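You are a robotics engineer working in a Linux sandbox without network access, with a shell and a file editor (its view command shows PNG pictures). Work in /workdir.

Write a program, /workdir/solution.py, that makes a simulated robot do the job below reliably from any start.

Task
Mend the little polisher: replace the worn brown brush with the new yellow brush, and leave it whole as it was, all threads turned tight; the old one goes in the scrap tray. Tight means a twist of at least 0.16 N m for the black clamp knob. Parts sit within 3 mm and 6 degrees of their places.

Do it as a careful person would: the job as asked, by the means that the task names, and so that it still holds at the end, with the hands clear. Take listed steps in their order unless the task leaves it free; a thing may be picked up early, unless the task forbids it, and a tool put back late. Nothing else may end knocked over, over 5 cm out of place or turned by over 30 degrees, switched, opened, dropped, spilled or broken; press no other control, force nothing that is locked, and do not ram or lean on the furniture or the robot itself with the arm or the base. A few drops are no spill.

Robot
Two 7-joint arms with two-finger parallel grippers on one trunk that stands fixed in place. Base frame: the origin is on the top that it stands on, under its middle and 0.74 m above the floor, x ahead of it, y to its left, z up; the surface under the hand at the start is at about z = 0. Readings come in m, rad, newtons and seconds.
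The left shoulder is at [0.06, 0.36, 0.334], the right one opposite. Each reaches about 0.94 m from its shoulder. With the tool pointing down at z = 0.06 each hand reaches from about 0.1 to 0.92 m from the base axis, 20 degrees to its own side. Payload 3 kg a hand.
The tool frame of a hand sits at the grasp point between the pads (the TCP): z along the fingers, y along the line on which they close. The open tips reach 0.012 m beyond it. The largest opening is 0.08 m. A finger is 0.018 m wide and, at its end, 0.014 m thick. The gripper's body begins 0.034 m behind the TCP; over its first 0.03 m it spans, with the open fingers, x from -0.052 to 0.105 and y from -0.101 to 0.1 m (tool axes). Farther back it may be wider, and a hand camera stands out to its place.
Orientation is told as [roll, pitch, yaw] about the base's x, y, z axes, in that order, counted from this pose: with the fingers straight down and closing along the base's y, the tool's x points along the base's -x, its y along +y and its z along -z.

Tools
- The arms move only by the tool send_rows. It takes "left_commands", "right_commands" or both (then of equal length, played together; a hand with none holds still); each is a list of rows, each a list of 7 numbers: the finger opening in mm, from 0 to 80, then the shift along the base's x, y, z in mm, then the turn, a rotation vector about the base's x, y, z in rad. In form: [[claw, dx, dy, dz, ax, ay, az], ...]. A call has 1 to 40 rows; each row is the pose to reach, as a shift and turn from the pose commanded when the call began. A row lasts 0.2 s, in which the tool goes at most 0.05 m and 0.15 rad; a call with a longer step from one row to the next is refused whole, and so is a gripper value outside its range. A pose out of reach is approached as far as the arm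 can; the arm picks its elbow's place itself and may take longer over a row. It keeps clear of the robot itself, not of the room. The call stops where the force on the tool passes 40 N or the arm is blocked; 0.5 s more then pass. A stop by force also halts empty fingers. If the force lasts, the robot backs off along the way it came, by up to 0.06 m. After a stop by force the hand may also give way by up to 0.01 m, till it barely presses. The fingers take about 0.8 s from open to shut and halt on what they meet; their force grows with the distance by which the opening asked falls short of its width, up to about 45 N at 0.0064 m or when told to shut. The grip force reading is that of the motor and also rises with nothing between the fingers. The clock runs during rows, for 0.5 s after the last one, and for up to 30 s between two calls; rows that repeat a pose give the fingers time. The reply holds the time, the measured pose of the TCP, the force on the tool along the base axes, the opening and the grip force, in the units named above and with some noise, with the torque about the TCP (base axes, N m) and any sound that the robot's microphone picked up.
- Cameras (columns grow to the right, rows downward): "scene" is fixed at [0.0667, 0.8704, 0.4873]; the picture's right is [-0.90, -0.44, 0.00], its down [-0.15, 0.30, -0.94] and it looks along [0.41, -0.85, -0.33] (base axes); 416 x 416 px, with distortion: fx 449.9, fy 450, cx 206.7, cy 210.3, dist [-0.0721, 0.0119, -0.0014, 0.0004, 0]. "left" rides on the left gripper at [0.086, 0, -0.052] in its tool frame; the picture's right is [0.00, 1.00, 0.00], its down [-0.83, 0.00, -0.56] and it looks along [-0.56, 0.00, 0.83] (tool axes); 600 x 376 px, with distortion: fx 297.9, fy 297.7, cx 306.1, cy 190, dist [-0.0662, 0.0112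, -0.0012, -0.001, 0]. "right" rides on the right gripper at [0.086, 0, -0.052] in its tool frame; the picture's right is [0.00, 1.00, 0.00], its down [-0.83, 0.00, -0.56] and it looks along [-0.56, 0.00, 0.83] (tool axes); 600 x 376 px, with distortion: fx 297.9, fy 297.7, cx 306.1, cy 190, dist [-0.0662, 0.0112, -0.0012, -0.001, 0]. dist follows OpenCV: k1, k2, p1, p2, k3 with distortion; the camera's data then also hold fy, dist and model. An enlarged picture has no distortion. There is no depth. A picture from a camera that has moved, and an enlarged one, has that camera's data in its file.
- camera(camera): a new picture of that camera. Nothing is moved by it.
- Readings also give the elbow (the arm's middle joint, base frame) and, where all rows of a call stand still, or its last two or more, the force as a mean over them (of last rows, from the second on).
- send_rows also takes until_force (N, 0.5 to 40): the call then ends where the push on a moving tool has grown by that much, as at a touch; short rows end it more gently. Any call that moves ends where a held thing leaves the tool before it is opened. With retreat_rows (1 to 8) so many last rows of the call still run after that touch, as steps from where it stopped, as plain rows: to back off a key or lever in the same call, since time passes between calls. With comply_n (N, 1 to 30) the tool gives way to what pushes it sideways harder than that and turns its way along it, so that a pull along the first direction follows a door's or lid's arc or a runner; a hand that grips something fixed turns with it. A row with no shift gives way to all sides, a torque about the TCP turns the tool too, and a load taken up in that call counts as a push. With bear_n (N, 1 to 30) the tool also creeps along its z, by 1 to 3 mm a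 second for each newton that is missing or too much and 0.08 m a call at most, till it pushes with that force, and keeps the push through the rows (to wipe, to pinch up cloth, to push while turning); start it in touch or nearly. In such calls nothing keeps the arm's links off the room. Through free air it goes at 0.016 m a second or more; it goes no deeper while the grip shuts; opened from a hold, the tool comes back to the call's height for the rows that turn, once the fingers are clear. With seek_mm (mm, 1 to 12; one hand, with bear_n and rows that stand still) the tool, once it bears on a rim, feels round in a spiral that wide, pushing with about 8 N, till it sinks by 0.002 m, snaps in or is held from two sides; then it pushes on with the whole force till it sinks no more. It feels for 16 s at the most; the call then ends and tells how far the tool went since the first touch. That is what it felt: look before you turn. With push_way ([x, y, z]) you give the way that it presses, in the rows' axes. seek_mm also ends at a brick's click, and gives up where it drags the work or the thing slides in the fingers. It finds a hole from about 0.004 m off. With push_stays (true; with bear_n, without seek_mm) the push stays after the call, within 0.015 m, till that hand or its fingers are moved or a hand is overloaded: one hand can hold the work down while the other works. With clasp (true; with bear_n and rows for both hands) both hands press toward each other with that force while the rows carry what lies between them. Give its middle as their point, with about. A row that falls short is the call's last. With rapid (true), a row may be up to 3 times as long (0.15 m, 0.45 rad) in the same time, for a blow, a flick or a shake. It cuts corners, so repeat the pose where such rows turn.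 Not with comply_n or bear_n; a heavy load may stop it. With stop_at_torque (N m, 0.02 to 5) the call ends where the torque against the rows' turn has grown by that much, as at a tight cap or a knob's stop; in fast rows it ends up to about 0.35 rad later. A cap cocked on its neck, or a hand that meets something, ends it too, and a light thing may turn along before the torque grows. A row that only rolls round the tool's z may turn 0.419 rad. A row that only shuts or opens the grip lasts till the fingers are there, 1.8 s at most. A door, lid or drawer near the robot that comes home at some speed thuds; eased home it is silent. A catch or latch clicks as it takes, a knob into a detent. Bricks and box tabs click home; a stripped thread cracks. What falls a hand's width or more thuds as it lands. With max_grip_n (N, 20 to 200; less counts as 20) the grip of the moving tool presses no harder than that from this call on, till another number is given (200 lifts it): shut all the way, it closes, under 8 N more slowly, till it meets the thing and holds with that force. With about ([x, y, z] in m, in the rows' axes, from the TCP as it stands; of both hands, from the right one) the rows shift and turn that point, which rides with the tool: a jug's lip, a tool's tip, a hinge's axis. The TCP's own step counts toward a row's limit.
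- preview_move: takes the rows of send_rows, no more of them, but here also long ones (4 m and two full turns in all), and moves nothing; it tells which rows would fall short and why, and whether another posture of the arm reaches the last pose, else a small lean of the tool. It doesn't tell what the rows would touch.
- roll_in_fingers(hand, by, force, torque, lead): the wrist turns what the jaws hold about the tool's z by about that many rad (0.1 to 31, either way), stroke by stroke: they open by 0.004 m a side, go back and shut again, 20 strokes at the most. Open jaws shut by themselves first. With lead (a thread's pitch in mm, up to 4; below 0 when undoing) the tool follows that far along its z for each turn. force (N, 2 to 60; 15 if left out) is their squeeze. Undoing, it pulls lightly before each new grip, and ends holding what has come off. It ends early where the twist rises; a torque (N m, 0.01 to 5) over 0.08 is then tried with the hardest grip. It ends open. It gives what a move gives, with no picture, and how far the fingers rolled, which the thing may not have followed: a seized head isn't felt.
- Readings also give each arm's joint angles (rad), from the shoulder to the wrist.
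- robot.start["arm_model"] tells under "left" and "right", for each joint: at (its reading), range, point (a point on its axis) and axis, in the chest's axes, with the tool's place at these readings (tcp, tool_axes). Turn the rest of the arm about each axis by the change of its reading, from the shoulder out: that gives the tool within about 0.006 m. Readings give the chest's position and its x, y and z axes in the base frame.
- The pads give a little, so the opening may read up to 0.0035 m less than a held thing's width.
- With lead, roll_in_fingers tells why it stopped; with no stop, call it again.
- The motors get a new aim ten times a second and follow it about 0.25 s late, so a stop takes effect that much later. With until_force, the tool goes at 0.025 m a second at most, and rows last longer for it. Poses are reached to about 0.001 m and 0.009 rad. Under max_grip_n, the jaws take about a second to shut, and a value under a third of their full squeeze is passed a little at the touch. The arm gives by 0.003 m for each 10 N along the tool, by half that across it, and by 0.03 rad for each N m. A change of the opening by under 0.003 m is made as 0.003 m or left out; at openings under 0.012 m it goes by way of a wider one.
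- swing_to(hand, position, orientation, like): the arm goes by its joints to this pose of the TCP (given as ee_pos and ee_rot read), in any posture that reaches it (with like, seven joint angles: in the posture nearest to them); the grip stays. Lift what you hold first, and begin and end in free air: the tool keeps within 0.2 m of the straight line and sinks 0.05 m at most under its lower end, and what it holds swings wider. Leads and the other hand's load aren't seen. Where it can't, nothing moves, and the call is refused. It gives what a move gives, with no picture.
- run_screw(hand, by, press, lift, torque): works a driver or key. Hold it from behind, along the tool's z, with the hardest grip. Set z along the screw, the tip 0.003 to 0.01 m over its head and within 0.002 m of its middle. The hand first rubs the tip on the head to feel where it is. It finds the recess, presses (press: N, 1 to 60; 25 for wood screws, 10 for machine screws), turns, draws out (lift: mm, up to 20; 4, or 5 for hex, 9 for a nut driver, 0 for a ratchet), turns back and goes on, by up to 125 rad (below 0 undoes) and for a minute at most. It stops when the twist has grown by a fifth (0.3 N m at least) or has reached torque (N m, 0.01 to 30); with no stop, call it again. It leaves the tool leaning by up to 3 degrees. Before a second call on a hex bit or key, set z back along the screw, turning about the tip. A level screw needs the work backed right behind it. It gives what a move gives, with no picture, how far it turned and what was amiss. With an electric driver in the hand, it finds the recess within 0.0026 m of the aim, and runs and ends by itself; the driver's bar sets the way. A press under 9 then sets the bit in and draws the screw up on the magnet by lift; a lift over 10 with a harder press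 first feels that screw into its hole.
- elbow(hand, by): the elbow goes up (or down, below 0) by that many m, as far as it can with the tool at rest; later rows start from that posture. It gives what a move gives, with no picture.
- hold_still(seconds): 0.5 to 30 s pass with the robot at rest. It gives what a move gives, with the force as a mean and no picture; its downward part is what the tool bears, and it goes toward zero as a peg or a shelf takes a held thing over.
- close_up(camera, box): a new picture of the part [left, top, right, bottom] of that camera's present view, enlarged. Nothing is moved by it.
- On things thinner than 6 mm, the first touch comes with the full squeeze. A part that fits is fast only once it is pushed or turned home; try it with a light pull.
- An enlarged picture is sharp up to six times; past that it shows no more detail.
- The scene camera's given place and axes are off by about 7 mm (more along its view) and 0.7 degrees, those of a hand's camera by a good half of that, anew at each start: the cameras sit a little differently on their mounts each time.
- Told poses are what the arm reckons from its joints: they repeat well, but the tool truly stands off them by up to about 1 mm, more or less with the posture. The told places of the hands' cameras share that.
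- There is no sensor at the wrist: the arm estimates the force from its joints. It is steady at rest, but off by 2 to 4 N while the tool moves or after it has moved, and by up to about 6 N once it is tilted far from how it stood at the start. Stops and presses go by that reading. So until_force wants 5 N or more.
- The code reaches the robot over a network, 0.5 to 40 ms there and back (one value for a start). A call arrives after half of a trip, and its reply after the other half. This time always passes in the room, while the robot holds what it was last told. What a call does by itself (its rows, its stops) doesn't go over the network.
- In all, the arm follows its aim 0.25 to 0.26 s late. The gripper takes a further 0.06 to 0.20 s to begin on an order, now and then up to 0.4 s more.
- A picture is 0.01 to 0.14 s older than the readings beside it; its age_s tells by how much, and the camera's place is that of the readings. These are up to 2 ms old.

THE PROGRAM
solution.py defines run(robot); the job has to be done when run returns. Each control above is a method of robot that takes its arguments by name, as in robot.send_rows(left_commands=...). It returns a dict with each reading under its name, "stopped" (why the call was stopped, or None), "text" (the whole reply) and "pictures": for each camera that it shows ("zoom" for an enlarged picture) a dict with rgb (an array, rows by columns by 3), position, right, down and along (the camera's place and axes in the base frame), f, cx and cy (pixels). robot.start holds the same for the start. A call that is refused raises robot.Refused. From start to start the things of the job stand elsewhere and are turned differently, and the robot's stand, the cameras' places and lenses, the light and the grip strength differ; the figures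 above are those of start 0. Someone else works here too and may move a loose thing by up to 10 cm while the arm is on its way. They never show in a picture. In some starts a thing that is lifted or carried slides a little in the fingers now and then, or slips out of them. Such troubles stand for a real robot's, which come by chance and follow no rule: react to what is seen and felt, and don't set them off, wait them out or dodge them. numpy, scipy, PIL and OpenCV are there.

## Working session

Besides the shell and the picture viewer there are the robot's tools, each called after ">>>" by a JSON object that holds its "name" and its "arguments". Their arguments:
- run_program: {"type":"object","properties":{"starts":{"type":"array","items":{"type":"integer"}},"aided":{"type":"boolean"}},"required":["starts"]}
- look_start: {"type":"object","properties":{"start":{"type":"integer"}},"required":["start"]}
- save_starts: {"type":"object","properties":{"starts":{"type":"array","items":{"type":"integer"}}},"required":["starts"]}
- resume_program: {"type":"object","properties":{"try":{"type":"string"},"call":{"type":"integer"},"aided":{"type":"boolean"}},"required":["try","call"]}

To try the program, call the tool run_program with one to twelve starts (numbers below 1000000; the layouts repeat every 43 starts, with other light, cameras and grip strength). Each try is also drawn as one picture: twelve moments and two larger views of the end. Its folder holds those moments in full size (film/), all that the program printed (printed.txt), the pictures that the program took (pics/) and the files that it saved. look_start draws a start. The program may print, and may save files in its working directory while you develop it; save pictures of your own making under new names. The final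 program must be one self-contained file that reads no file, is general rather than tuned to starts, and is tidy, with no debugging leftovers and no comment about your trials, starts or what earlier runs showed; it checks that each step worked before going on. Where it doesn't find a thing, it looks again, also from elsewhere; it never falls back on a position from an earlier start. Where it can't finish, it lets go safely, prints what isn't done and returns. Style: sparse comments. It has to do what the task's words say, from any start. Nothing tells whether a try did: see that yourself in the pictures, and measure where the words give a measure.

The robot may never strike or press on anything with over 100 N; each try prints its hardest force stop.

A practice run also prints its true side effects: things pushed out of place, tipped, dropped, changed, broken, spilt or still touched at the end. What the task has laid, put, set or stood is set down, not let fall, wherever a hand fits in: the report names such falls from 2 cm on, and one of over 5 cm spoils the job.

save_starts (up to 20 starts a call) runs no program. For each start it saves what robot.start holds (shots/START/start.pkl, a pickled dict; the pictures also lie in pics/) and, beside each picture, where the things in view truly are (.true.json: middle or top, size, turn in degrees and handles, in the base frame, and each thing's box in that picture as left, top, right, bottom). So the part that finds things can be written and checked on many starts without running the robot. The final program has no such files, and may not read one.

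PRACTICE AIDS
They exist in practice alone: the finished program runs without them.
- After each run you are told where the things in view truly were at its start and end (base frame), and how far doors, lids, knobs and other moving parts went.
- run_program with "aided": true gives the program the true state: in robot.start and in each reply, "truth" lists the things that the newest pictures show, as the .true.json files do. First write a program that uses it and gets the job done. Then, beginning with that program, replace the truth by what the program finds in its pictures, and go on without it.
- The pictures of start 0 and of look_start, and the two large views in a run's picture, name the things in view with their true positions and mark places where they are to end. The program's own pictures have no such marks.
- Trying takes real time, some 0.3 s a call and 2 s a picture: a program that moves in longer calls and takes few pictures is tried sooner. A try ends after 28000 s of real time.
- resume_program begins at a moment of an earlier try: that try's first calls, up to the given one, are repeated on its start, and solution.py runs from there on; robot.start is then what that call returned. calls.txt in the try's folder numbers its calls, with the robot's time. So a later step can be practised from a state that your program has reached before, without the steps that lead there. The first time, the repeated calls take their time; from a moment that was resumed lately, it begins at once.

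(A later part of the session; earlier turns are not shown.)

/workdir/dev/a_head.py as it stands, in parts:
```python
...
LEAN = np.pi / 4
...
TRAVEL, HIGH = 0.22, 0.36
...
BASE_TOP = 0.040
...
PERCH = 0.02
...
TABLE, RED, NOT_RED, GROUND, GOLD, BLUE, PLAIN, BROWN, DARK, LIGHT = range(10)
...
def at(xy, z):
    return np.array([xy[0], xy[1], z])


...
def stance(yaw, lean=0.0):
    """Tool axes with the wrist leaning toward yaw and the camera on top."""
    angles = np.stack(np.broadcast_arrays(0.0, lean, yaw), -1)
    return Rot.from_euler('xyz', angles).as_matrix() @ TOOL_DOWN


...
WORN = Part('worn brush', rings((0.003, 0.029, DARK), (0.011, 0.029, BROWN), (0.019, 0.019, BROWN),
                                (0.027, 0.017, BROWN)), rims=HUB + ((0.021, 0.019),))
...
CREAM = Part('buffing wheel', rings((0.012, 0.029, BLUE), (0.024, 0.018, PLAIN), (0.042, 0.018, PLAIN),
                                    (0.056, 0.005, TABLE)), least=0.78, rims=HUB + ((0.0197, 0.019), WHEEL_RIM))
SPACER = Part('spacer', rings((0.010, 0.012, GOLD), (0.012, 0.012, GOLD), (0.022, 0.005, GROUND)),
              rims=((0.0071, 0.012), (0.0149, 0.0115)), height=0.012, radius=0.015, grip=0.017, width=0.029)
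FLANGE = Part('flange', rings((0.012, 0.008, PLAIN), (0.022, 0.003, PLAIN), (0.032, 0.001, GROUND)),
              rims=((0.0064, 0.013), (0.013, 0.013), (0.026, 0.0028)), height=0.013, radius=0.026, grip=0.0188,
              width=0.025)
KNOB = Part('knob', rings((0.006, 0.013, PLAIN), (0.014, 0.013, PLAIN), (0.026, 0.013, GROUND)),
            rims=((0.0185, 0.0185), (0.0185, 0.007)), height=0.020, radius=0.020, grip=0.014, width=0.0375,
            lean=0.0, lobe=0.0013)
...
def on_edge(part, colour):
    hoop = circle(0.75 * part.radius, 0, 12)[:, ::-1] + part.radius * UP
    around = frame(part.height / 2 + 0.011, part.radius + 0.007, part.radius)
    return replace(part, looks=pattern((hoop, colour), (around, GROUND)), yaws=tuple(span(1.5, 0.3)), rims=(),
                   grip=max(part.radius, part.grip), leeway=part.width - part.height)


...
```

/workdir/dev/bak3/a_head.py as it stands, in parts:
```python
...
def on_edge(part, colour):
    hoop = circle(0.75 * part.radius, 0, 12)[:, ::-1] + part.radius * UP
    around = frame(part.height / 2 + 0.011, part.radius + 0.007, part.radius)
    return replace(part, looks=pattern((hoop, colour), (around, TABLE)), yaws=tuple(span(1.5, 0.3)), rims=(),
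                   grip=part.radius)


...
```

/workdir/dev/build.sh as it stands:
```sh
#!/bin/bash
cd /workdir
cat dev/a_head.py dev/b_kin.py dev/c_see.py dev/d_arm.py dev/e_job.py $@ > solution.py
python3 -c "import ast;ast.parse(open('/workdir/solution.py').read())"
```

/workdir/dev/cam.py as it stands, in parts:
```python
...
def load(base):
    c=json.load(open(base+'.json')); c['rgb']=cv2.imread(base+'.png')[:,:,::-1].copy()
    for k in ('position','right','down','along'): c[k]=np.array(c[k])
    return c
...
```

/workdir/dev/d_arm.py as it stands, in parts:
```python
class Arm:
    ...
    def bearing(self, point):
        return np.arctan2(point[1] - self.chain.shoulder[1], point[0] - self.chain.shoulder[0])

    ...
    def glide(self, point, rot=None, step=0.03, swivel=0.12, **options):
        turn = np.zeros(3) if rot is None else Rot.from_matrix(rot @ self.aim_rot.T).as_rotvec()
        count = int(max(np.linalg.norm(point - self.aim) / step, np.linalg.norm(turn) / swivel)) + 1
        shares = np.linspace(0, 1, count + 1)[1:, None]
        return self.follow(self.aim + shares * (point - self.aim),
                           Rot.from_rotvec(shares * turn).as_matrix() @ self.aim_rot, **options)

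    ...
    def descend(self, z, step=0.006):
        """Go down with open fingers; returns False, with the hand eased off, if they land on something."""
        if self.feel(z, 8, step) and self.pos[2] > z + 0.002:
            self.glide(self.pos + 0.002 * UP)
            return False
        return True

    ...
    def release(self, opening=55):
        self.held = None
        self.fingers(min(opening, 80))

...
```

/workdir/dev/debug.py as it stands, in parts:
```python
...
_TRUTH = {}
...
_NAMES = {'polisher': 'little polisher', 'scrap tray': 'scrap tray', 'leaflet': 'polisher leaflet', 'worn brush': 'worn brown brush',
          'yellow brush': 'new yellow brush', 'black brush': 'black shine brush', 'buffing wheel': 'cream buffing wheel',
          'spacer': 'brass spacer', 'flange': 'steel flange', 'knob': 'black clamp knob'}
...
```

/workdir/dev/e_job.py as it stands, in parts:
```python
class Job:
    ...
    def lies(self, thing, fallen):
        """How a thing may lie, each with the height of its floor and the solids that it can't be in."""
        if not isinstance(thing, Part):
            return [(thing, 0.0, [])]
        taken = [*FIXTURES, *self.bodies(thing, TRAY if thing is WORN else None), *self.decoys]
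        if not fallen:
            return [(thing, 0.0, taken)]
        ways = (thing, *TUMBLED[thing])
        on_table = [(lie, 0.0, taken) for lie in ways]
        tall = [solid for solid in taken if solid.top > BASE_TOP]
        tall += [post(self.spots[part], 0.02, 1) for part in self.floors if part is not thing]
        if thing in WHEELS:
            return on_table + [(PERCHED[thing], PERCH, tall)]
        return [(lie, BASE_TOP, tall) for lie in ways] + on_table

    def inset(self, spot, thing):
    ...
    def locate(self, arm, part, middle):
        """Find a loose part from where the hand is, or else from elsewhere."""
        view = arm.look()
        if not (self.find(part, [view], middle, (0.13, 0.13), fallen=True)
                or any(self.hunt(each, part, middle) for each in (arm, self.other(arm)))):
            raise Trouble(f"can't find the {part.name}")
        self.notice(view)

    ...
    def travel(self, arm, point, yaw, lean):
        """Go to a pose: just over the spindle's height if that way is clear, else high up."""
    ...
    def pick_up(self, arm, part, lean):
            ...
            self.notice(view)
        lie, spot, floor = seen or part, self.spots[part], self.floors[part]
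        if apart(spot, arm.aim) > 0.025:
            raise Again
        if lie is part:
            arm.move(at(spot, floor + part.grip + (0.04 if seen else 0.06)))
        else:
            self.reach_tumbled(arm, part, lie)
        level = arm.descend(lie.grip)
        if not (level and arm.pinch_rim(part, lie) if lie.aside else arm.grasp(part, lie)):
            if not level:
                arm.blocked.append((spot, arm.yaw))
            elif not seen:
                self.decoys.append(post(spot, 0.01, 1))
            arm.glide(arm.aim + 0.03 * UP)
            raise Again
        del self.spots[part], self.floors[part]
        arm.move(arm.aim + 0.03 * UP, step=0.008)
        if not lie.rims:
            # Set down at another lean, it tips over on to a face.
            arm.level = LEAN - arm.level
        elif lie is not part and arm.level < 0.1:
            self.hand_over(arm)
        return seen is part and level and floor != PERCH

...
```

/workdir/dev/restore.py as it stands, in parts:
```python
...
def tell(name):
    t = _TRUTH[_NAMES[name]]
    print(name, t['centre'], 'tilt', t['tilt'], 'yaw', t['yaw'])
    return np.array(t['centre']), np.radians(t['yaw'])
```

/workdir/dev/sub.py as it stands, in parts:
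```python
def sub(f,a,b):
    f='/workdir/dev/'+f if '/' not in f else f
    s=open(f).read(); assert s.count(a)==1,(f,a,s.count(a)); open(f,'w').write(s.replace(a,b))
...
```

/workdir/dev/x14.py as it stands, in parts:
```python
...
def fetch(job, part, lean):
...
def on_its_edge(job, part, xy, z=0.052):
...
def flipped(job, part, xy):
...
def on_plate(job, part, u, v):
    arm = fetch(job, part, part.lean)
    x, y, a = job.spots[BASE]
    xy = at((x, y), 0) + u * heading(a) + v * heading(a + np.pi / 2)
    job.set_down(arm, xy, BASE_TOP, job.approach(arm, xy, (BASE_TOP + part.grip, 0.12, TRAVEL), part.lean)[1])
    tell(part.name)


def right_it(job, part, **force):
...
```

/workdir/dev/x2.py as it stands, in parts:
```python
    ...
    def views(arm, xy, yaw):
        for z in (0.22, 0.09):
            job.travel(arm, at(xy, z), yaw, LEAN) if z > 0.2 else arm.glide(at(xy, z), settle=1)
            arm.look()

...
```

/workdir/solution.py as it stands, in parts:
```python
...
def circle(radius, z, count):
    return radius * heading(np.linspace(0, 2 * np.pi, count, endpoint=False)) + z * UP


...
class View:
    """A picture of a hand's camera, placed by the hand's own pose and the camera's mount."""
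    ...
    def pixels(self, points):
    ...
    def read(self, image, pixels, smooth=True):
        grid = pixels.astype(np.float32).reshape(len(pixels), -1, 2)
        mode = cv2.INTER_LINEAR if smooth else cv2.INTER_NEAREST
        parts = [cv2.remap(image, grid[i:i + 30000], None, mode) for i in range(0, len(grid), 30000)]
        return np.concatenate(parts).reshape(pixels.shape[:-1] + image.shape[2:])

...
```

```bash
cd /workdir && grep -v "fit(\|touch(\|off aim\|vault\|travel(" runs/058_start17214/log.txt | sed 's/  */ /g' | cut -c1-165 | awk '/== spacer edge, lean/,/== spacer edge, skew/' | tail -32;  echo; grep -v "fit(\|touch(\|off aim\|vault\|travel(" runs/058_start17214/log.txt | sed 's/  */ /g' | cut -c1-165 | awk '/== flange flipped/,/== knob plate/' | head -130
```

```text
 487.2 #28 [send_rows left pos=[0.4508,0.45 ,0.0167] F=[ 3.6,-2.3, 0.6] w=0.0274 stop=stopped in row 3 (left hand): the force on the tool changed by as much]
 491.6 #32 find(spacer,(view6),[0.45,0.45,0. ],(0.1300,0.1300)) -> True spot=[0.4506,0.4505,0.1391] err_mm=[1.6 1.5] cpu 0.3
 491.6 #32 set_down -> True
 491.6 #32 choose(spacer,polisher) -> (left,0.7854,polisher) cpu 0.1
 491.6 #32 pick_up(left,spacer,0.7854)
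 496.5 #34 find(spacer,(view7),[0.4506,0.4505,0.1391],(0.1300,0.1300)) -> True spot=[0.45 ,0.45 ,0.3026] err_mm=[1. 1.] cpu 0.4
 496.5 #34 find(spacer,(view7),[0.45 ,0.45 ,0.3026],(0.1200,0.1200)) -> False spot=[0.45 ,0.45 ,0.3026] err_mm=[1. 1.] cpu 0.0
 498.8 #36 measure_part(view8,spacer) -> spacer spot=[0.45 ,0.4504,0.3051] err_mm=[1. 1.4] cpu 0.1
 498.8 #36 reach_tumbled(left,spacer,spacer)
 510.6 #40 grasp(left,spacer,spacer) -> True cpu 0.0
 511.9 #41 pick_up -> False
 511.9 #41 park(left)
 511.9 #41 parking(left,spacer) -> ([0.45,0.45,0. ],1.5000) cpu 1.0
 511.9 #41 set_down(left,[0.45,0.45,0. ],0.0000,1.5000)
 524.2 #45 [send_rows left pos=[0.4503,0.4498,0.0189] F=[2.1,0.4,0.5] w=0.0274 stop=stopped in row 7 (left hand): the force on the tool changed by as much]
 525.3 #46 [send_rows left pos=[0.4504,0.4499,0.0189] F=[ 1.8, 0.3,-0.9] w=0.0274 stop=stopped in row 3 (left hand): the force on the tool changed by as much]
 529.5 #50 find(spacer,(view9),[0.45,0.45,0. ],(0.1300,0.1300)) -> True spot=[0.4504,0.4471,0. ] err_mm=[0.4 0.1] cpu 0.2
 529.5 #50 set_down -> True
 529.5 #50 choose(spacer,polisher) -> (left,0.7854,polisher) cpu 0.1
 529.5 #50 pick_up(left,spacer,0.7854)
 531.0 #52 find(spacer,(view10),[0.4504,0.4471,0. ],(0.1300,0.1300)) -> True spot=[0.4508,0.4467,0. ] err_mm=[ 0.8 -0.3] cpu 0.1
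 533.1 #54 measure_part(view11,spacer) -> spacer spot=[0.4502,0.4467,0. ] err_mm=[ 0.2 -0.3] cpu 0.0
 537.8 #57 grasp(left,spacer,spacer) -> True cpu 0.0
 539.1 #58 pick_up -> True
 539.1 #58 park(left)
 539.1 #58 parking(left,spacer) -> ([0.45,0.45,0. ],1.5000) cpu 0.4
 539.1 #58 set_down(left,[0.45,0.45,0. ],0.0000,1.5000)
 547.3 #61 [send_rows left pos=[0.4503,0.4496,0.0161] F=[0.5,0.3,1.5] w=0.0274 stop=stopped in row 8 (left hand): the force on the tool changed by as much]
 548.4 #62 [send_rows left pos=[0.4502,0.4497,0.0161] F=[0.3,0.3,1.1] w=0.0274 stop=stopped in row 3 (left hand): the force on the tool changed by as much]
 552.8 #66 find(spacer,(view12),[0.45,0.45,0. ],(0.1300,0.1300)) -> True spot=[0.4507,0.4502,0. ] err_mm=[ 0.7 -0.8] cpu 0.1
 552.8 #66 set_down -> True
 552.8 #66 == spacer edge, skew 0.8

 805.0 #213 == flange flipped lean
 805.0 #213 pick_up(left,flange,0.0000)
 810.2 #215 find(flange,(view40),[0.375,0.225,0. ],(0.1300,0.1300)) -> True spot=[0.3747,0.2246,0. ] err_mm=[-1.3 -0.4] cpu 0.0
 812.2 #217 measure_part(view41,flange) -> flange spot=[0.3754,0.2246,0. ] err_mm=[-0.6 -0.4] cpu 0.1
 817.0 #220 grasp(left,flange,flange) -> True cpu 0.0
 818.4 #221 pick_up -> True
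 818.4 #221 hand_over(left)
 845.0 #230 grasp(right,flange) -> True cpu 0.0
 855.6 #237 set_down(right,(0.3600,0.2200),0.0000,1.3933)
 871.0 #242 [send_rows right pos=[0.3599,0.2207,0.0173] F=[0.9,1.1,3.1] w=0.0474 stop=stopped in row 8 (right hand): the force on the tool changed by as muc]
 872.1 #243 [send_rows right pos=[0.3602,0.2207,0.0173] F=[1.2,1.2,1. ] w=0.0474 stop=stopped in row 3 (right hand): the force on the tool changed by as muc]
 876.3 #247 find(flange,(view42),(0.3600,0.2200),(0.1300,0.1300)) -> True spot=[0.361 ,0.2223,0. ] err_mm=[-15. -2.7] cpu 0.0
 876.3 #247 set_down -> True
 876.3 #247 choose(flange,polisher) -> (right,0.7854,polisher) cpu 0.1
 876.3 #247 pick_up(right,flange,0.7854)
 883.8 #251 find(flange,(view43),[0.361 ,0.2223,0. ],(0.1300,0.1300)) -> True spot=[0.3605,0.2205,0. ] err_mm=[-15.5 -4.5] cpu 0.0
 885.8 #253 measure_part(view44,flange) -> flange spot=[0.3599,0.2203,0. ] err_mm=[-16.1 -4.7] cpu 0.1
 885.8 #253 reach_tumbled(right,flange,flange)
 894.6 #257 grasp(right,flange,flange) -> True cpu 0.0
 895.9 #258 pick_up -> False
 895.9 #258 park(right)
 895.9 #258 parking(right,flange) -> ([0.35 ,0.175,0. ],-0.9000) cpu 1.7
 895.9 #258 set_down(right,[0.35 ,0.175,0. ],0.0000,-0.9000)
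 907.4 #262 [send_rows right pos=[0.3507,0.1748,0.0164] F=[ 0.2,-0.4, 3.7] w=0.0477 stop=stopped in row 8 (right hand): the force on the tool changed by as muc]
 908.6 #263 [send_rows right pos=[0.3507,0.1748,0.0164] F=[ 0.2,-0.3, 3.9] w=0.0477 stop=stopped in row 3 (right hand): the force on the tool changed by as muc]
 912.8 #267 find(flange,(view45),[0.35 ,0.175,0. ],(0.1300,0.1300)) -> True spot=[0.3506,0.1755,0. ] err_mm=[-25.4 -49.5] cpu 0.0
 912.8 #267 set_down -> True
 912.8 #267 choose(flange,polisher) -> (right,0.7854,polisher) cpu 0.1
 912.8 #267 pick_up(right,flange,0.7854)
 918.0 #270 find(flange,(view46),[0.3506,0.1755,0. ],(0.1300,0.1300)) -> True spot=[0.3502,0.1755,0. ] err_mm=[-25.8 -49.5] cpu 0.0
 920.0 #272 measure_part(view47,flange) -> flange spot=[0.3499,0.1755,0. ] err_mm=[-26.1 -49.5] cpu 0.1
 920.0 #272 reach_tumbled(right,flange,flange)
 931.8 #277 grasp(right,flange,flange) -> True cpu 0.0
 933.1 #278 hand_over(right)
 960.2 #287 grasp(left,flange) -> True cpu 0.0
 965.8 #291 pick_up -> False
 965.8 #291 park(left)
 970.7 #294 parking(left,flange) -> ([0.375,0.15 ,0. ],-0.9000) cpu 0.6
 970.7 #294 set_down(left,[0.375,0.15 ,0. ],0.0000,-0.9000)
 985.5 #298 [send_rows left pos=[0.3754,0.1504,0.0198] F=[0.3,0.2,3. ] w=0.0233 stop=stopped in row 7 (left hand): the force on the tool changed by as much]
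 986.6 #299 [send_rows left pos=[0.3754,0.1504,0.0197] F=[0.8,1.3,3.4] w=0.0233 stop=stopped in row 3 (left hand): the force on the tool changed by as much]
 991.4 #303 find(flange,(view48),[0.375,0.15 ,0. ],(0.1300,0.1300)) -> True spot=[0.3749,0.1506,0. ] err_mm=[ -1.1 -74.4] cpu 0.0
 991.4 #303 set_down -> True
 991.4 #303 choose(flange,polisher) -> (left,0.7854,polisher) cpu 0.1
 991.4 #303 pick_up(left,flange,0.7854)
 998.1 #306 find(flange,(view49),[0.3749,0.1506,0. ],(0.1300,0.1300)) -> True spot=[0.3752,0.1495,0. ] err_mm=[ -0.8 -75.5] cpu 0.0
1000.1 #308 measure_part(view50,flange) -> flange spot=[0.3758,0.1501,0. ] err_mm=[ -0.2 -74.9] cpu 0.1
1004.5 #311 grasp(left,flange,flange) -> True cpu 0.0
1005.8 #312 pick_up -> True
1005.8 #312 park(left)
1005.8 #312 parking(left,flange) -> ([0.375,0.225,0. ],0.0000) cpu 0.3
1005.8 #312 set_down(left,[0.375,0.225,0. ],0.0000,0.0000)
1016.5 #316 [send_rows left pos=[0.3753,0.225 ,0.0184] F=[ 1. ,-1. , 0.5] w=0.0237 stop=stopped in row 8 (left hand): the force on the tool changed by as much]
1017.5 #317 [send_rows left pos=[0.3754,0.2251,0.0185] F=[ 0.8,-1.4, 0.5] w=0.0237 stop=stopped in row 3 (left hand): the force on the tool changed by as much]
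1021.9 #321 find(flange,(view51),[0.375,0.225,0. ],(0.1300,0.1300)) -> True spot=[0.3732,0.225 ,0. ] err_mm=[-2.8 -0. ] cpu 0.0
1021.9 #321 set_down -> True
1021.9 #321 == flange plate
1021.9 #321 pick_up(left,flange,0.7854)
1023.3 #323 find(flange,(view52),[0.3732,0.225 ,0. ],(0.1300,0.1300)) -> True spot=[0.3735,0.2249,0. ] err_mm=[-2.5 -0.1] cpu 0.0
1025.3 #325 measure_part(view53,flange) -> flange spot=[0.374,0.225,0. ] err_mm=[0. 0.] cpu 0.1
1030.1 #328 grasp(left,flange,flange) -> True cpu 0.0
1031.4 #329 pick_up -> True
1031.4 #329 set_down(left,[ 0.371 ,-0.0606, 0. ],0.0400,0.7160)
1041.2 #333 [send_rows left pos=[ 0.3711,-0.0601, 0.0621] F=[2.3,0. ,0. ] w=0.0233 stop=stopped in row 6 (left hand): the force on the tool changed by as much]
1042.2 #334 [send_rows left pos=[ 0.3711,-0.0601, 0.0621] F=[3.1,0.5,0.3] w=0.0233 stop=stopped in row 3 (left hand): the force on the tool changed by as much]
1046.4 #338 find(flange,(view54),[ 0.371 ,-0.0606, 0. ],(0.1300,0.1300)) -> True spot=[ 0.3738,-0.0584, 0. ] err_mm=[1.8 0.6] cpu 0.0
1046.4 #338 set_down -> True
1046.4 #338 choose(flange,polisher) -> (left,0.7854,polisher) cpu 0.1
1046.4 #338 pick_up(left,flange,0.7854)
1047.7 #340 find(flange,(view55),[ 0.3738,-0.0584, 0. ],(0.1300,0.1300)) -> True spot=[ 0.3737,-0.058 , 0. ] err_mm=[1.7 1. ] cpu 0.0
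1049.5 #342 measure_part(view56,flange) -> flange spot=[ 0.3722,-0.0594, 0. ] err_mm=[ 0.2 -0.4] cpu 0.1
1053.3 #344 [send_rows left pos=[ 0.3723,-0.0585, 0.0547] F=[ 1.6,-0.8, 1.4] w=0.0551 stop=stopped in row 10 (left hand): the force on the tool changed by as muc]
1056.6 #347 grasp(left,flange,flange) -> False cpu 0.0
1057.5 #348 !! pick_up raised Again line 1220
1063.9 #351 choose(flange,polisher) -> (right,0.7854,polisher) cpu 0.1
1063.9 #351 pick_up(right,flange,0.7854)
1074.2 #355 find(flange,(view57),[ 0.3722,-0.0594, 0. ],(0.1300,0.1300)) -> True spot=[ 0.3724,-0.0577, 0. ] err_mm=[0.4 1.3] cpu 0.0
1076.0 #357 measure_part(view58,flange) -> flange spot=[ 0.3715,-0.0583, 0. ] err_mm=[-0.5 0.7] cpu 0.2
1079.6 #359 [send_rows right pos=[ 0.3711,-0.0584, 0.055 ] F=[0.7,3.4,0.5] w=0.0551 stop=stopped in row 10 (right hand): the force on the tool changed by as mu]
1083.7 #362 grasp(right,flange,flange) -> False cpu 0.0
1084.4 #363 !! pick_up raised Again line 1220
1084.4 #363 choose(flange,polisher) -> (right,0.7854,polisher) cpu 0.1
1084.4 #363 pick_up(right,flange,0.7854)
1088.8 #366 find(flange,(view59),[ 0.3715,-0.0583, 0. ],(0.1300,0.1300)) -> True spot=[ 0.371 ,-0.0592, 0. ] err_mm=[ 0. -0.2] cpu 0.0
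1090.5 #368 measure_part(view60,flange) -> flange spot=[ 0.3707,-0.0588, 0. ] err_mm=[-0.3 0.2] cpu 0.1
1093.6 #370 [send_rows right pos=[ 0.3704,-0.0578, 0.0686] F=[ 0.8, 4.2,-0.6] w=0.0548 stop=stopped in row 7 (right hand): the force on the tool changed by as muc]
1097.0 #373 grasp(right,flange,flange) -> False cpu 0.0
1097.9 #374 !! pick_up raised Again line 1220
1104.1 #377 choose(flange,polisher) -> (left,0.7854,polisher) cpu 0.1
1104.1 #377 pick_up(left,flange,0.7854)
1117.5 #382 find(flange,(view61),[ 0.3707,-0.0588, 0. ],(0.1300,0.1300)) -> True spot=[ 0.3724,-0.059 , 0. ] err_mm=[1.4 0. ] cpu 0.0
1119.3 #384 measure_part(view62,flange) -> flange spot=[ 0.3712,-0.0594, 0. ] err_mm=[ 0.2 -0.4] cpu 0.2
1122.5 #386 [send_rows left pos=[ 0.3717,-0.0586, 0.0653] F=[1.2,0.8,0.3] w=0.0548 stop=stopped in row 8 (left hand): the force on the tool changed by as much]
1125.9 #389 grasp(left,flange,flange) -> False cpu 0.0
1126.8 #390 !! pick_up raised Again line 1220
1126.8 #390 choose(flange,polisher) -> (left,0.0000,None) cpu 0.2
1126.8 #390 pick_up(left,flange,0.0000)
1140.2 #395 find(flange,(view63),[ 0.3712,-0.0594, 0. ],(0.1300,0.1300)) -> True spot=[ 0.3718,-0.053 , 0. ] err_mm=[-1.2 -0. ] cpu 0.0
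1142.0 #397 measure_part(view64,flange) -> flange spot=[ 0.3736,-0.0526, 0. ] err_mm=[0.6 0.4] cpu 0.1
1145.8 #399 [send_rows left pos=[ 0.3737,-0.0528, 0.0522] F=[0.4,0.4,2.1] w=0.0548 stop=stopped in row 10 (left hand): the force on the tool changed by as muc]
1149.0 #402 grasp(left,flange,flange) -> False cpu 0.0
1149.8 #403 !! pick_up raised Again line 1220
1149.8 #403 choose(flange,polisher) -> (left,0.0000,None) cpu 0.3
1149.8 #403 pick_up(left,flange,0.0000)
1159.5 #407 find(flange,(view65),[ 0.3736,-0.0526, 0. ],(0.1300,0.1300)) -> True spot=[ 0.3743,-0.0535, 0. ] err_mm=[2.3 1.5] cpu 0.0
1161.2 #409 measure_part(view66,flange) -> flange spot=[ 0.3713,-0.0553, 0. ] err_mm=[-0.7 -0.3] cpu 0.1
1164.8 #411 [send_rows left pos=[ 0.3717,-0.0553, 0.0523] F=[2.1,1.5,1. ] w=0.0551 stop=stopped in row 10 (left hand): the force on the tool changed by as muc]
1168.1 #414 grasp(left,flange,flange) -> False cpu 0.0
1169.1 #415 !! pick_up raised Again line 1220
1169.1 #415 choose(flange,polisher) -> (left,0.0000,None) cpu 0.2
1169.1 #415 pick_up(left,flange,0.0000)
1179.7 #419 find(flange,(view67),[ 0.3713,-0.0553, 0. ],(0.1300,0.1300)) -> True spot=[ 0.3727,-0.0554, 0. ] err_mm=[ 0.7 -0.4] cpu 0.0
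1181.5 #421 measure_part(view68,flange) -> flange spot=[ 0.372,-0.055, 0. ] err_mm=[-0. 0.] cpu 0.1
1185.2 #423 [send_rows left pos=[ 0.3721,-0.0552, 0.0524] F=[2.1,0.1,4.1] w=0.0551 stop=stopped in row 10 (left hand): the force on the tool changed by as muc]
1188.7 #426 grasp(left,flange,flange) -> False cpu 0.0
1189.6 #427 !! pick_up raised Again line 1220
1189.6 #427 == knob flipped lean
1189.6 #427 pick_up(left,knob,0.0000)
1196.6 #431 find(knob,(view69),[0.35 ,0.075,0. ],(0.1300,0.1300)) -> True spot=[0.3506,0.0748,0. ] err_mm=[ 0.6 -0.2] cpu 0.1
1199.0 #433 measure_part(view70,knob) -> knob spot=[0.3495,0.0757,0. ] err_mm=[-0.5 0.7] cpu 0.2
1203.5 #436 grasp(left,knob,knob) -> True cpu 0.0
1204.8 #437 pick_up -> True
1204.8 #437 hand_over(left)
1234.0 #446 grasp(right,knob) -> True cpu 0.0
1245.5 #453 set_down(right,(0.3500,0.0750),0.0000,0.8326)
1259.1 #457 [send_rows right pos=[0.3501,0.075 ,0.0176] F=[0.7,0.3,0.5] w=0.0370 stop=stopped in row 8 (right hand): the force on the tool changed by as muc]
1260.3 #458 [send_rows right pos=[0.3501,0.0751,0.0176] F=[-0.6,-0.3, 2.5] w=0.0370 stop=stopped in row 3 (right hand): the force on the tool changed by as muc]
1264.5 #462 find(knob,(view71),(0.3500,0.0750),(0.1300,0.1300)) -> True spot=[0.3509,0.0758,0. ] err_mm=[0.9 0.8] cpu 0.1
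1264.5 #462 find(knob,(view71),[0.3509,0.0758,0. ],(0.1200,0.1200)) -> False spot=[0.3509,0.0758,0. ] err_mm=[0.9 0.8] cpu 0.0
1264.5 #462 set_down -> True
```

```bash
cd /workdir && grep -v "fit(\|touch(\|off aim" runs/058_start17214/log.txt | sed 's/  */ /g' | cut -c1-175 | awk '$1>=1264.5 && $1<1400' | head -50; grep "#4[7-9][0-9]" runs/058_start17214/q.txt | cut -c1-150
```

```text
1264.5 #462 find(knob,(view71),(0.3500,0.0750),(0.1300,0.1300)) -> True spot=[0.3509,0.0758,0. ] err_mm=[0.9 0.8] cpu 0.1
1264.5 #462 find(knob,(view71),[0.3509,0.0758,0. ],(0.1200,0.1200)) -> False spot=[0.3509,0.0758,0. ] err_mm=[0.9 0.8] cpu 0.0
1264.5 #462 set_down -> True
1271.2 #465 vault(right,[ 0.1241,-0.5913, 0.42 ],-1.3000,0.7854) -> None cpu 0.0
1271.2 #465 choose(knob,polisher) -> (left,0.0000,polisher) cpu 0.1
1271.2 #465 pick_up(left,knob,0.0000)
1272.5 #466 travel(left,[0.3509,0.0758,0.22 ],-1.3735,0.0000)
1281.0 #469 find(knob,(view72),[0.3509,0.0758,0. ],(0.1300,0.1300)) -> True spot=[0.3507,0.0738,0. ] err_mm=[ 0.7 -1.2] cpu 0.2
1281.0 #469 find(knob,(view72),[0.3507,0.0738,0. ],(0.1200,0.1200)) -> False spot=[0.3507,0.0738,0. ] err_mm=[ 0.7 -1.2] cpu 0.0
1283.2 #471 measure_part(view73,knob) -> knob spot=[0.3505,0.075 ,0. ] err_mm=[ 0.5 -0. ] cpu 0.1
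1283.2 #471 reach_tumbled(left,knob,knob)
1284.4 #472 travel(left,[0.3505,0.075 ,0.0565],0.4243,0.7854)
1296.9 #476 grasp(left,knob,knob) -> True cpu 0.0
1298.2 #477 pick_up -> False
1298.2 #477 park(left)
1298.2 #477 parking(left,knob) -> ([0.35 ,0.125,0. ],0.9000) cpu 0.6
1298.2 #477 set_down(left,[0.35 ,0.125,0. ],0.0000,0.9000)
1298.2 #477 travel(left,[0.35 ,0.125 ,0.0565],0.9000,0.7854)
1307.3 #480 [send_rows left pos=[0.35 ,0.1244,0.0165] F=[ 0.7,-0.5, 0.1] w=0.0374 stop=stopped in row 7 (left hand): the force on the tool changed by as much]
1308.3 #481 [send_rows left pos=[0.3501,0.1245,0.0165] F=[ 1.2,-0.4, 0.2] w=0.0374 stop=stopped in row 3 (left hand): the force on the tool changed by as much]
1312.5 #485 find(knob,(view74),[0.35 ,0.125,0. ],(0.1300,0.1300)) -> True spot=[ 0.2831, 0.0037,-0.6018] err_mm=[-66.9 -71.3] cpu 0.1
1312.5 #485 find(knob,(view74),[ 0.2831, 0.0037,-0.6018],(0.1200,0.1200)) -> False spot=[ 0.2831, 0.0037,-0.6018] err_mm=[-66.9 -71.3] cpu 0.0
1312.5 #485 set_down -> True
1312.5 #485 choose(knob,polisher) -> (left,0.0000,polisher) cpu 0.1
1312.5 #485 pick_up(left,knob,0.0000)
1312.5 #485 travel(left,[0.2831,0.0037,0.22 ],-1.0113,0.0000)
1319.4 #488 find(knob,(view75),[ 0.2831, 0.0037,-0.6018],(0.1300,0.1300)) -> True spot=[0.3517,0.1258,0. ] err_mm=[ 1.7 50.8] cpu 0.1
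1319.4 #488 find(knob,(view75),[0.3517,0.1258,0. ],(0.1200,0.1200)) -> False spot=[0.3517,0.1258,0. ] err_mm=[ 1.7 50.8] cpu 0.0
1319.4 #488 !! pick_up raised Again line 1200
1319.4 #488 choose(knob,polisher) -> (left,0.0000,polisher) cpu 0.1
1319.4 #488 pick_up(left,knob,0.0000)
1319.4 #488 travel(left,[0.3517,0.1258,0.22 ],-0.6763,0.0000)
1321.8 #490 find(knob,(view76),[0.3517,0.1258,0. ],(0.1300,0.1300)) -> True spot=[0.3514,0.1234,0. ] err_mm=[ 1.4 48.4] cpu 0.1
1321.8 #490 find(knob,(view76),[0.3514,0.1234,0. ],(0.1200,0.1200)) -> False spot=[0.3514,0.1234,0. ] err_mm=[ 1.4 48.4] cpu 0.0
1324.2 #492 measure_part(view77,knob) -> knob spot=[0.3502,0.1248,0. ] err_mm=[ 0.2 49.8] cpu 0.1
1324.2 #492 reach_tumbled(left,knob,knob)
1325.5 #493 travel(left,[0.3502,0.1248,0.0565],-0.6810,0.0000)
1333.8 #496 grasp(left,knob,knob) -> True cpu 0.0
1335.1 #497 hand_over(left)
1338.8 #499 [send_rows left pos=[0.3501,0.1249,0.2483] F=[ 0.3,-0.7, 0.2] w=0.0285 stop=stopped in row 9 (left hand): the held thing left the tool; the comman]
1338.8 #499 [sound thud]
1338.8 #499 !! hand_over raised Slip <<run_path>.Arm object at 0x7fb5d4d9c440> line 584
1338.8 #499 !! pick_up raised Slip <<run_path>.Arm object at 0x7fb5d4d9c440> line 584
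1338.8 #499 withdraw()
1347.1 #503 vault(left,[0.1241,0.5913,0.42 ],1.3000,0.7854) -> None cpu 0.0
1349.5 #506 vault(right,[ 0.1241,-0.5913, 0.42 ],-1.3000,0.7854) -> None cpu 0.0
1349.5 #506 == knob plate
1349.5 #506 pick_up(left,knob,0.0000)
1349.5 #506 !! pick_up raised KeyError Part(name='knob', looks=(array([[ 6.00000000e-03, 0.00000000e+00, 1.30000000e-02],
1349.5 #506 Traceback (most recent call last):
1283.2 #470 send_ left [0.35 0.07 0.07] yaw -1.37 q [-0.1   0.28  0.76  2.66 -0.6   0.34 -0.16] elbow [0.21 0.32 0.62] plan [0.16 0.26 0.63] off 0.08
1284.4 #472 send_ left [0.35 0.07 0.07] yaw -1.37 q [-0.1   0.28  0.76  2.66 -0.6   0.34 -0.16] elbow [0.21 0.32 0.62] plan [0.16 0.26 0.63] off 0.08
1289.5 #473 send_ left [0.35 0.07 0.22] yaw -0.19 q [-0.65  0.03  1.33  2.33  0.22  1.27  0.38] elbow [0.13 0.31 0.65] plan [0.13 0.31 0.65] off 0.01
1293.4 #474 send_ left [0.35 0.07 0.06] yaw 0.42 q [-0.36  0.63  0.85  2.4   0.2   0.82  0.74] elbow [0.3  0.38 0.56] plan [0.23 0.25 0.59] off 0.15
1295.5 #475 send_ left [0.35 0.07 0.02] yaw 0.42 q [-0.3   0.74  0.77  2.36  0.14  0.75  0.75] elbow [0.32 0.38 0.53] plan [0.26 0.24 0.56] off 0.16
1296.9 #476 send_ left [0.35 0.07 0.02] yaw 0.42 q [-0.3   0.74  0.77  2.36  0.14  0.75  0.75] elbow [0.32 0.38 0.53] plan [0.26 0.24 0.56] off 0.16
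1298.2 #477 send_ left [0.35 0.07 0.05] yaw 0.42 q [-0.35  0.66  0.83  2.39  0.18  0.8   0.75] elbow [0.31 0.38 0.55] plan [0.24 0.25 0.58] off 0.15
1303.6 #478 send_ left [0.35 0.12 0.06] yaw 0.90 q [-0.59  0.52  0.94  2.63  0.63  0.56  0.64] elbow [0.26 0.42 0.58] plan [0.22 0.29 0.61] off 0.14
1305.3 #479 send_ left [0.35 0.12 0.03] yaw 0.90 q [-0.52  0.62  0.85  2.6   0.6   0.49  0.62] elbow [0.29 0.42 0.56] plan [0.24 0.27 0.59] off 0.16
1307.3 #480 send_ left [0.35 0.12 0.02] yaw 0.90 q [-0.5   0.66  0.83  2.59  0.59  0.47  0.61] elbow [0.3  0.42 0.55] plan [0.25 0.27 0.58] off 0.16
1308.3 #481 send_ left [0.35 0.12 0.02] yaw 0.90 q [-0.5   0.66  0.83  2.59  0.59  0.47  0.61] elbow [0.3  0.42 0.55] plan [0.25 0.27 0.58] off 0.16
1309.5 #482 send_ left [0.35 0.12 0.02] yaw 0.90 q [-0.5   0.66  0.83  2.59  0.59  0.47  0.61] elbow [0.3  0.42 0.55] plan [0.25 0.27 0.58] off 0.16
1310.6 #483 send_ left [0.35 0.12 0.06] yaw 0.90 q [-0.58  0.52  0.94  2.63  0.64  0.56  0.63] elbow [0.26 0.41 0.58] plan [0.22 0.29 0.61] off 0.14
1312.5 #484 send_ left [0.35 0.12 0.22] yaw 0.90 q [-0.76 -0.4   1.11  2.61  1.08  1.4   0.55] elbow [0.05 0.25 0.64] plan [0.08 0.35 0.66] off 0.11
1317.7 #486 send_ left [0.29 0.01 0.22] yaw -0.84 q [-0.26 -0.54  1.24  2.55  0.63  0.97 -0.34] elbow [-0.05  0.25  0.62] plan [0.07 0.34 0.66] off 0.
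1319.4 #487 send_ left [0.28 0.   0.22] yaw -1.02 q [-0.18 -0.53  1.22  2.58  0.67  0.89 -0.5 ] elbow [-0.06  0.26  0.62] plan [0.07 0.35 0.66] off 0.
1321.8 #489 send_ left [0.35 0.13 0.22] yaw -0.68 q [-0.28 -0.6   1.02  2.72  0.68  0.89 -0.5 ] elbow [-0.06  0.25  0.62] plan [0.04 0.38 0.66] off 0.
1324.2 #491 send_ left [0.35 0.12 0.07] yaw -0.68 q [-1.31 -0.28  2.16  2.74  0.78  0.34 -0.55] elbow [0.09 0.21 0.63] plan [0.15 0.28 0.64] off 0.09
1325.5 #493 send_ left [0.35 0.12 0.07] yaw -0.68 q [-1.31 -0.28  2.16  2.74  0.78  0.34 -0.55] elbow [0.09 0.21 0.63] plan [0.15 0.28 0.64] off 0.09
1330.3 #494 send_ left [0.35 0.12 0.06] yaw -0.68 q [-0.27  0.31  0.76  2.72 -0.85  0.28  0.61] elbow [0.22 0.35 0.62] plan [0.17 0.27 0.63] off 0.09
1332.5 #495 send_ left [0.35 0.13 0.02] yaw -0.68 q [-0.07  0.45  0.51  2.64 -1.12  0.23  0.83] elbow [0.26 0.33 0.59] plan [0.2  0.24 0.6 ] off 0.11
1333.8 #496 send_ left [0.35 0.13 0.02] yaw -0.69 q [-0.07  0.45  0.52  2.64 -1.12  0.23  0.82] elbow [0.26 0.33 0.59] plan [0.2  0.24 0.6 ] off 0.11
1335.1 #497 send_ left [0.35 0.13 0.05] yaw -0.69 q [-0.21  0.34  0.68  2.71 -0.91  0.26  0.65] elbow [0.23 0.34 0.61] plan [0.18 0.26 0.62] off 0.10
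1336.2 #498 send_ right [ 0.12 -0.59  0.42] yaw -1.30 q [-1.32 -0.46  0.02  2.31  0.    2.08 -0.01] elbow [ 0.04 -0.29  0.65] plan [ 0.04 -0.29  0.65]
1338.8 #499 send_ left [0.35 0.12 0.25] yaw -0.68 q [-1.57  0.65  2.22  2.7  -0.61  0.97  0.47] elbow [0.13 0.51 0.62] plan [0.02 0.39 0.66] off 0.16
```

```bash
cd /workdir && grep -n "40\b.*N\|passe" runs/058_start17214/log.txt | head -3; grep "stop=" runs/058_start17214/log.txt | grep -v "changed by" | cut -c1-200; python3 - <<'EOF'
import pickle,cv2,numpy as np
exec(open('/workdir/solution.py').read().split('# ---- dev wrapper')[0])
V=pickle.load(open('/workdir/runs/058_start17214/views.pkl','rb'))
ims=[]
for no in (74,75,56,55):
    w=[w for w in V if w['no']==no][0]; v=View(w['picture'],w['pos'],w['rot'],w['mount'])
    im=np.ascontiguousarray(w['picture']['rgb'][...,::-1]); p=v.pixels(np.array([0.2831,0.0037,0.06])); cv2.circle(im,tuple(int(x) for x in p),25,(255,255,0),1); ims.append(im)
cv2.imwrite('/tmp/m.png',np.vstack([np.hstack(ims[:2]),np.hstack(ims[2:])]))
EOF
```

```text
191: 760.5 #185    [send_rows left pos=[ 0.314 ,-0.0204, 0.0552] F=[ 3.2,-1.8, 0.2] w=0.0551 stop=stopped in row 9 (left hand): the force on the tool passed its limit a]
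 760.5 #185    [send_rows left pos=[ 0.314 ,-0.0204, 0.0552] F=[ 3.2,-1.8, 0.2] w=0.0551 stop=stopped in row 9 (left hand): the force on the tool passed its limit a]
1338.8 #499     [send_rows left pos=[0.3501,0.1249,0.2483] F=[ 0.3,-0.7, 0.2] w=0.0285 stop=stopped in row 9 (left hand): the held thing left the tool; the comman]
```

View /tmp/m.png

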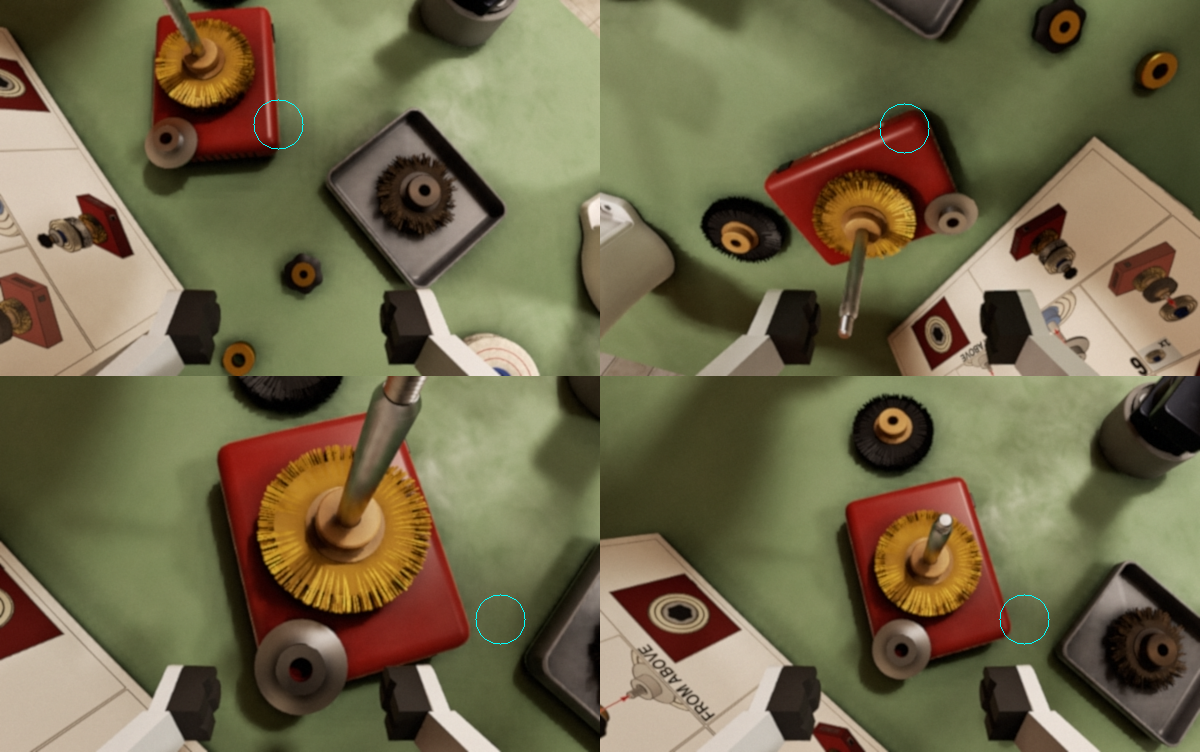

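```bash
cd /workdir && cat > /tmp/ed.py <<'EOF'
exec(open('/workdir/dev/sub.py').read())
A,C,D,E=('a_head.py','c_see.py','d_arm.py','e_job.py')
sub(A,"(around, GROUND))","(around, TABLE))")
sub(E,"        return [(lie, BASE_TOP, tall) for lie in ways] + on_table\n","        return on_table + [(lie, BASE_TOP, tall) for lie in ways if lie.rims]\n")
sub(E,"level = arm.descend(lie.grip)","level = arm.descend(lie.grip + floor * (floor != PERCH))")
sub(E,"return seen is part and level and floor != PERCH","return seen is part and level and floor == 0")
EOF
python3 /tmp/ed.py; cat > /tmp/steps.py <<'EOF'


STEPS = [
    ('flange plate', lambda j: (on_plate(j, FLANGE, 0.066, -0.042), right_it(j, FLANGE))),
    ('knob plate', lambda j: (on_plate(j, KNOB, 0.068, 0.04), right_it(j, KNOB))),
    ('spacer plate', lambda j: (on_plate(j, SPACER, 0.07, 0.0), right_it(j, SPACER))),
    ('knob flipped', lambda j: (flipped(j, KNOB, (0.35, 0.075)), right_it(j, KNOB))),
    ('knob edge', lambda j: (on_its_edge(j, KNOB, (0.42, 0.40)), right_it(j, KNOB, lean=True))),
    ('knob edge 2', lambda j: (on_its_edge(j, KNOB, (0.42, 0.40)), right_it(j, KNOB, skew=0.8))),
    ('spacer edge, face lean', lambda j: (on_its_edge(j, SPACER, (0.42, 0.40)), right_it(j, SPACER, skew=1.5, lean=True))),
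]
EOF
dev/build.sh dev/debug.py dev/restore.py /tmp/steps.py dev/x14.py
```

```text
(no output)
```

>>> {"name": "resume_program", "arguments": {"try": "056_start17214", "call": 244, "aided": true}}

```text
start 17214: the program ran to its end; ended at 1322 s after 476 calls; force stops 0; side effects: none; picture: runs/059_start17214/film.png
truly, at the start (base frame, m): little polisher middle [0.3, -0.092, 0.085], turned -124.0 degrees; new yellow brush middle [0.036, -0.122, 0.015], turned 178.0 degrees; black shine brush middle [0.3, -0.092, 0.102], turned -124.0 degrees; cream buffing wheel middle [0.3, -0.092, 0.131], turned -124.0 degrees; steel flange middle [0.3, -0.092, 0.152], turned -124.0 degrees; black clamp knob middle [0.3, -0.092, 0.169], turned -124.0 degrees; worn brown brush middle [0.3, -0.092, 0.061], turned -124.0 degrees; scrap tray top [0.21, 0.135, 0.004], turned -90.0 degrees; polisher leaflet middle [0.556, -0.13, 0.133], turned -89.0 degrees; shoelace box middle [0.65, -0.58, 0.05], turned -97.0 degrees; waterproofing spray can middle [0.66, 0.43, 0.095], turned -90.0 degrees
truly, at the end (base frame, m): little polisher middle [0.3, -0.092, 0.085], turned -124.0 degrees; new yellow brush middle [0.3, -0.092, 0.061], turned -125.0 degrees; brass spacer middle [0.45, 0.451, 0.006], turned -160.0 degrees; black shine brush middle [0.2, -0.226, 0.015], turned 178.0 degrees; cream buffing wheel middle [0.275, 0.325, 0.015], turned 172.0 degrees; steel flange middle [0.351, 0.175, 0.007], turned -140.0 degrees; worn brown brush middle [0.208, 0.135, 0.019], turned 147.0 degrees; scrap tray top [0.21, 0.135, 0.004], turned -90.0 degrees
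== flange plate
flange [0.371, -0.061, 0.047] tilt 0 yaw -116.0
flange [0.351, 0.174, 0.007] tilt 0 yaw -140.0
  rounds 1 {}
flange [0.351, 0.175, 0.007] tilt 0 yaw -140.0
== knob plate
knob [0.304, -0.014, 0.05] tilt 0 yaw 137.0
knob [0.35, 0.074, 0.01] tilt 0 yaw 57.0
  rounds 1 {}
knob [0.35, 0.074, 0.01] tilt 0 yaw -3.0
== spacer plate
spacer [0.338, -0.035, 0.046] tilt 0 yaw -118.0
spacer [0.449, 0.149, 0.006] tilt 0 yaw -89.0
  rounds 1 {}
spacer [0.45, 0.15, 0.006] tilt 0 yaw -79.0
== knob flipped
knob [0.352, 0.076, 0.01] tilt 180 yaw -118.0
knob [0.351, 0.075, 0.01] tilt 0 yaw 78.0
  rounds 1 {}
knob [0.35, 0.074, 0.01] tilt 0 yaw 20.0
== knob edge
knob [0.419, 0.396, 0.05] tilt 80 yaw 176.0
knob [0.425, 0.425, 0.01] tilt 180 yaw 148.0
knob [0.35, 0.075, 0.01] tilt 0 yaw 167.0
  rounds 2 {'lean': True}
knob [0.349, 0.074, 0.01] tilt 0 yaw 108.0
== knob edge 2
knob [0.421, 0.431, 0.01] tilt 180 yaw 67.0
knob [0.351, 0.075, 0.01] tilt 0 yaw -111.0
  rounds 1 {'skew': 0.8}
knob [0.35, 0.074, 0.01] tilt 0 yaw -170.0
== spacer edge, face lean
spacer [0.437, 0.435, 0.014] tilt 90 yaw 31.0
spacer [0.453, 0.45, 0.014] tilt 90 yaw 17.0
spacer [0.449, 0.446, 0.006] tilt 180 yaw -161.0
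  rounds 2 {'skew': 1.5, 'lean': True}
spacer [0.45, 0.451, 0.006] tilt 180 yaw -160.0
calls 476 pics 69 time 1321.6 cpu 20
```

```bash
cd /workdir && cat > /tmp/steps.py <<'EOF'


def toss(job, part, xy):
    for _ in range(3):
        arm = fetch(job, part, LEAN)
        yaw = arm.bearing(xy)
        job.travel(arm, at(xy, 0.25), yaw, np.pi / 2)
        side = stance(yaw, np.pi / 2)
        arm.glide(arm.aim, side @ Rot.from_euler('z', 1.4).as_matrix(), swivel=0.3)
        arm.glide(arm.aim, side @ Rot.from_euler('z', 2.75).as_matrix(), swivel=0.3)
        arm.glide(at(xy, 0.135))
        arm.release()
        arm.glide(at(xy, 0.25))
        arm.glide(arm.aim, side @ Rot.from_euler('z', 1.4).as_matrix(), swivel=0.3)
        arm.glide(arm.aim, side, swivel=0.3)
        job.travel(arm, at(xy, TRAVEL), yaw, LEAN)
        job.locate(arm, part, xy)
        tell(part.name)
        if _TRUTH[_NAMES[part.name]]['tilt'] > 60:
            return


STEPS = [
    ('cream flipped', lambda j: (toss(j, CREAM, (0.47, 0.44)), right_it(j, CREAM))),
    ('cream flipped lean', lambda j: (toss(j, CREAM, (0.47, 0.44)), right_it(j, CREAM, lean=True))),
    ('worn flipped lean', lambda j: (toss(j, WORN, (0.47, 0.44)), right_it(j, WORN, lean=True))),
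]
EOF
dev/build.sh dev/debug.py dev/restore.py /tmp/steps.py dev/x14.py
```

```text
(no output)
```

>>> {"name": "resume_program", "arguments": {"try": "056_start17214", "call": 244, "aided": true}}

```text
start 17214: the program ran to its end; ended at 563 s after 82 calls; force stops 2, the hardest at 40 N; side effects: none; picture: runs/060_start17214/film.png
truly, at the start (base frame, m): little polisher middle [0.3, -0.092, 0.085], turned -124.0 degrees; new yellow brush middle [0.036, -0.122, 0.015], turned 178.0 degrees; black shine brush middle [0.3, -0.092, 0.102], turned -124.0 degrees; cream buffing wheel middle [0.3, -0.092, 0.131], turned -124.0 degrees; steel flange middle [0.3, -0.092, 0.152], turned -124.0 degrees; black clamp knob middle [0.3, -0.092, 0.169], turned -124.0 degrees; worn brown brush middle [0.3, -0.092, 0.061], turned -124.0 degrees; scrap tray top [0.21, 0.135, 0.004], turned -90.0 degrees; polisher leaflet middle [0.556, -0.13, 0.133], turned -89.0 degrees; shoelace box middle [0.65, -0.58, 0.05], turned -97.0 degrees; waterproofing spray can middle [0.66, 0.43, 0.095], turned -90.0 degrees
truly, at the end (base frame, m): little polisher middle [0.3, -0.092, 0.085], turned -124.0 degrees; new yellow brush middle [0.3, -0.092, 0.061], turned -125.0 degrees; brass spacer middle [0.45, 0.149, 0.006], turned -108.0 degrees; black shine brush middle [0.2, -0.226, 0.015], turned 178.0 degrees; cream buffing wheel middle [0.275, 0.425, 0.015], turned -162.0 degrees; steel flange middle [0.376, 0.225, 0.007], turned -175.0 degrees; black clamp knob middle [0.35, 0.075, 0.01], turned 115.0 degrees; worn brown brush middle [0.424, 0.425, 0.015], turned -105.0 degrees
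== cream flipped
solution.py:1483: UserWarning: Gimbal lock detected. Setting third angle to zero since it is not possible to uniquely determine all angles.
  out = fn(*a, **k)
TROUBLE Again()
== cream flipped lean
TROUBLE Again()
== worn flipped lean
TROUBLE Again()
calls 82 pics 9 time 562.6 cpu 4
```

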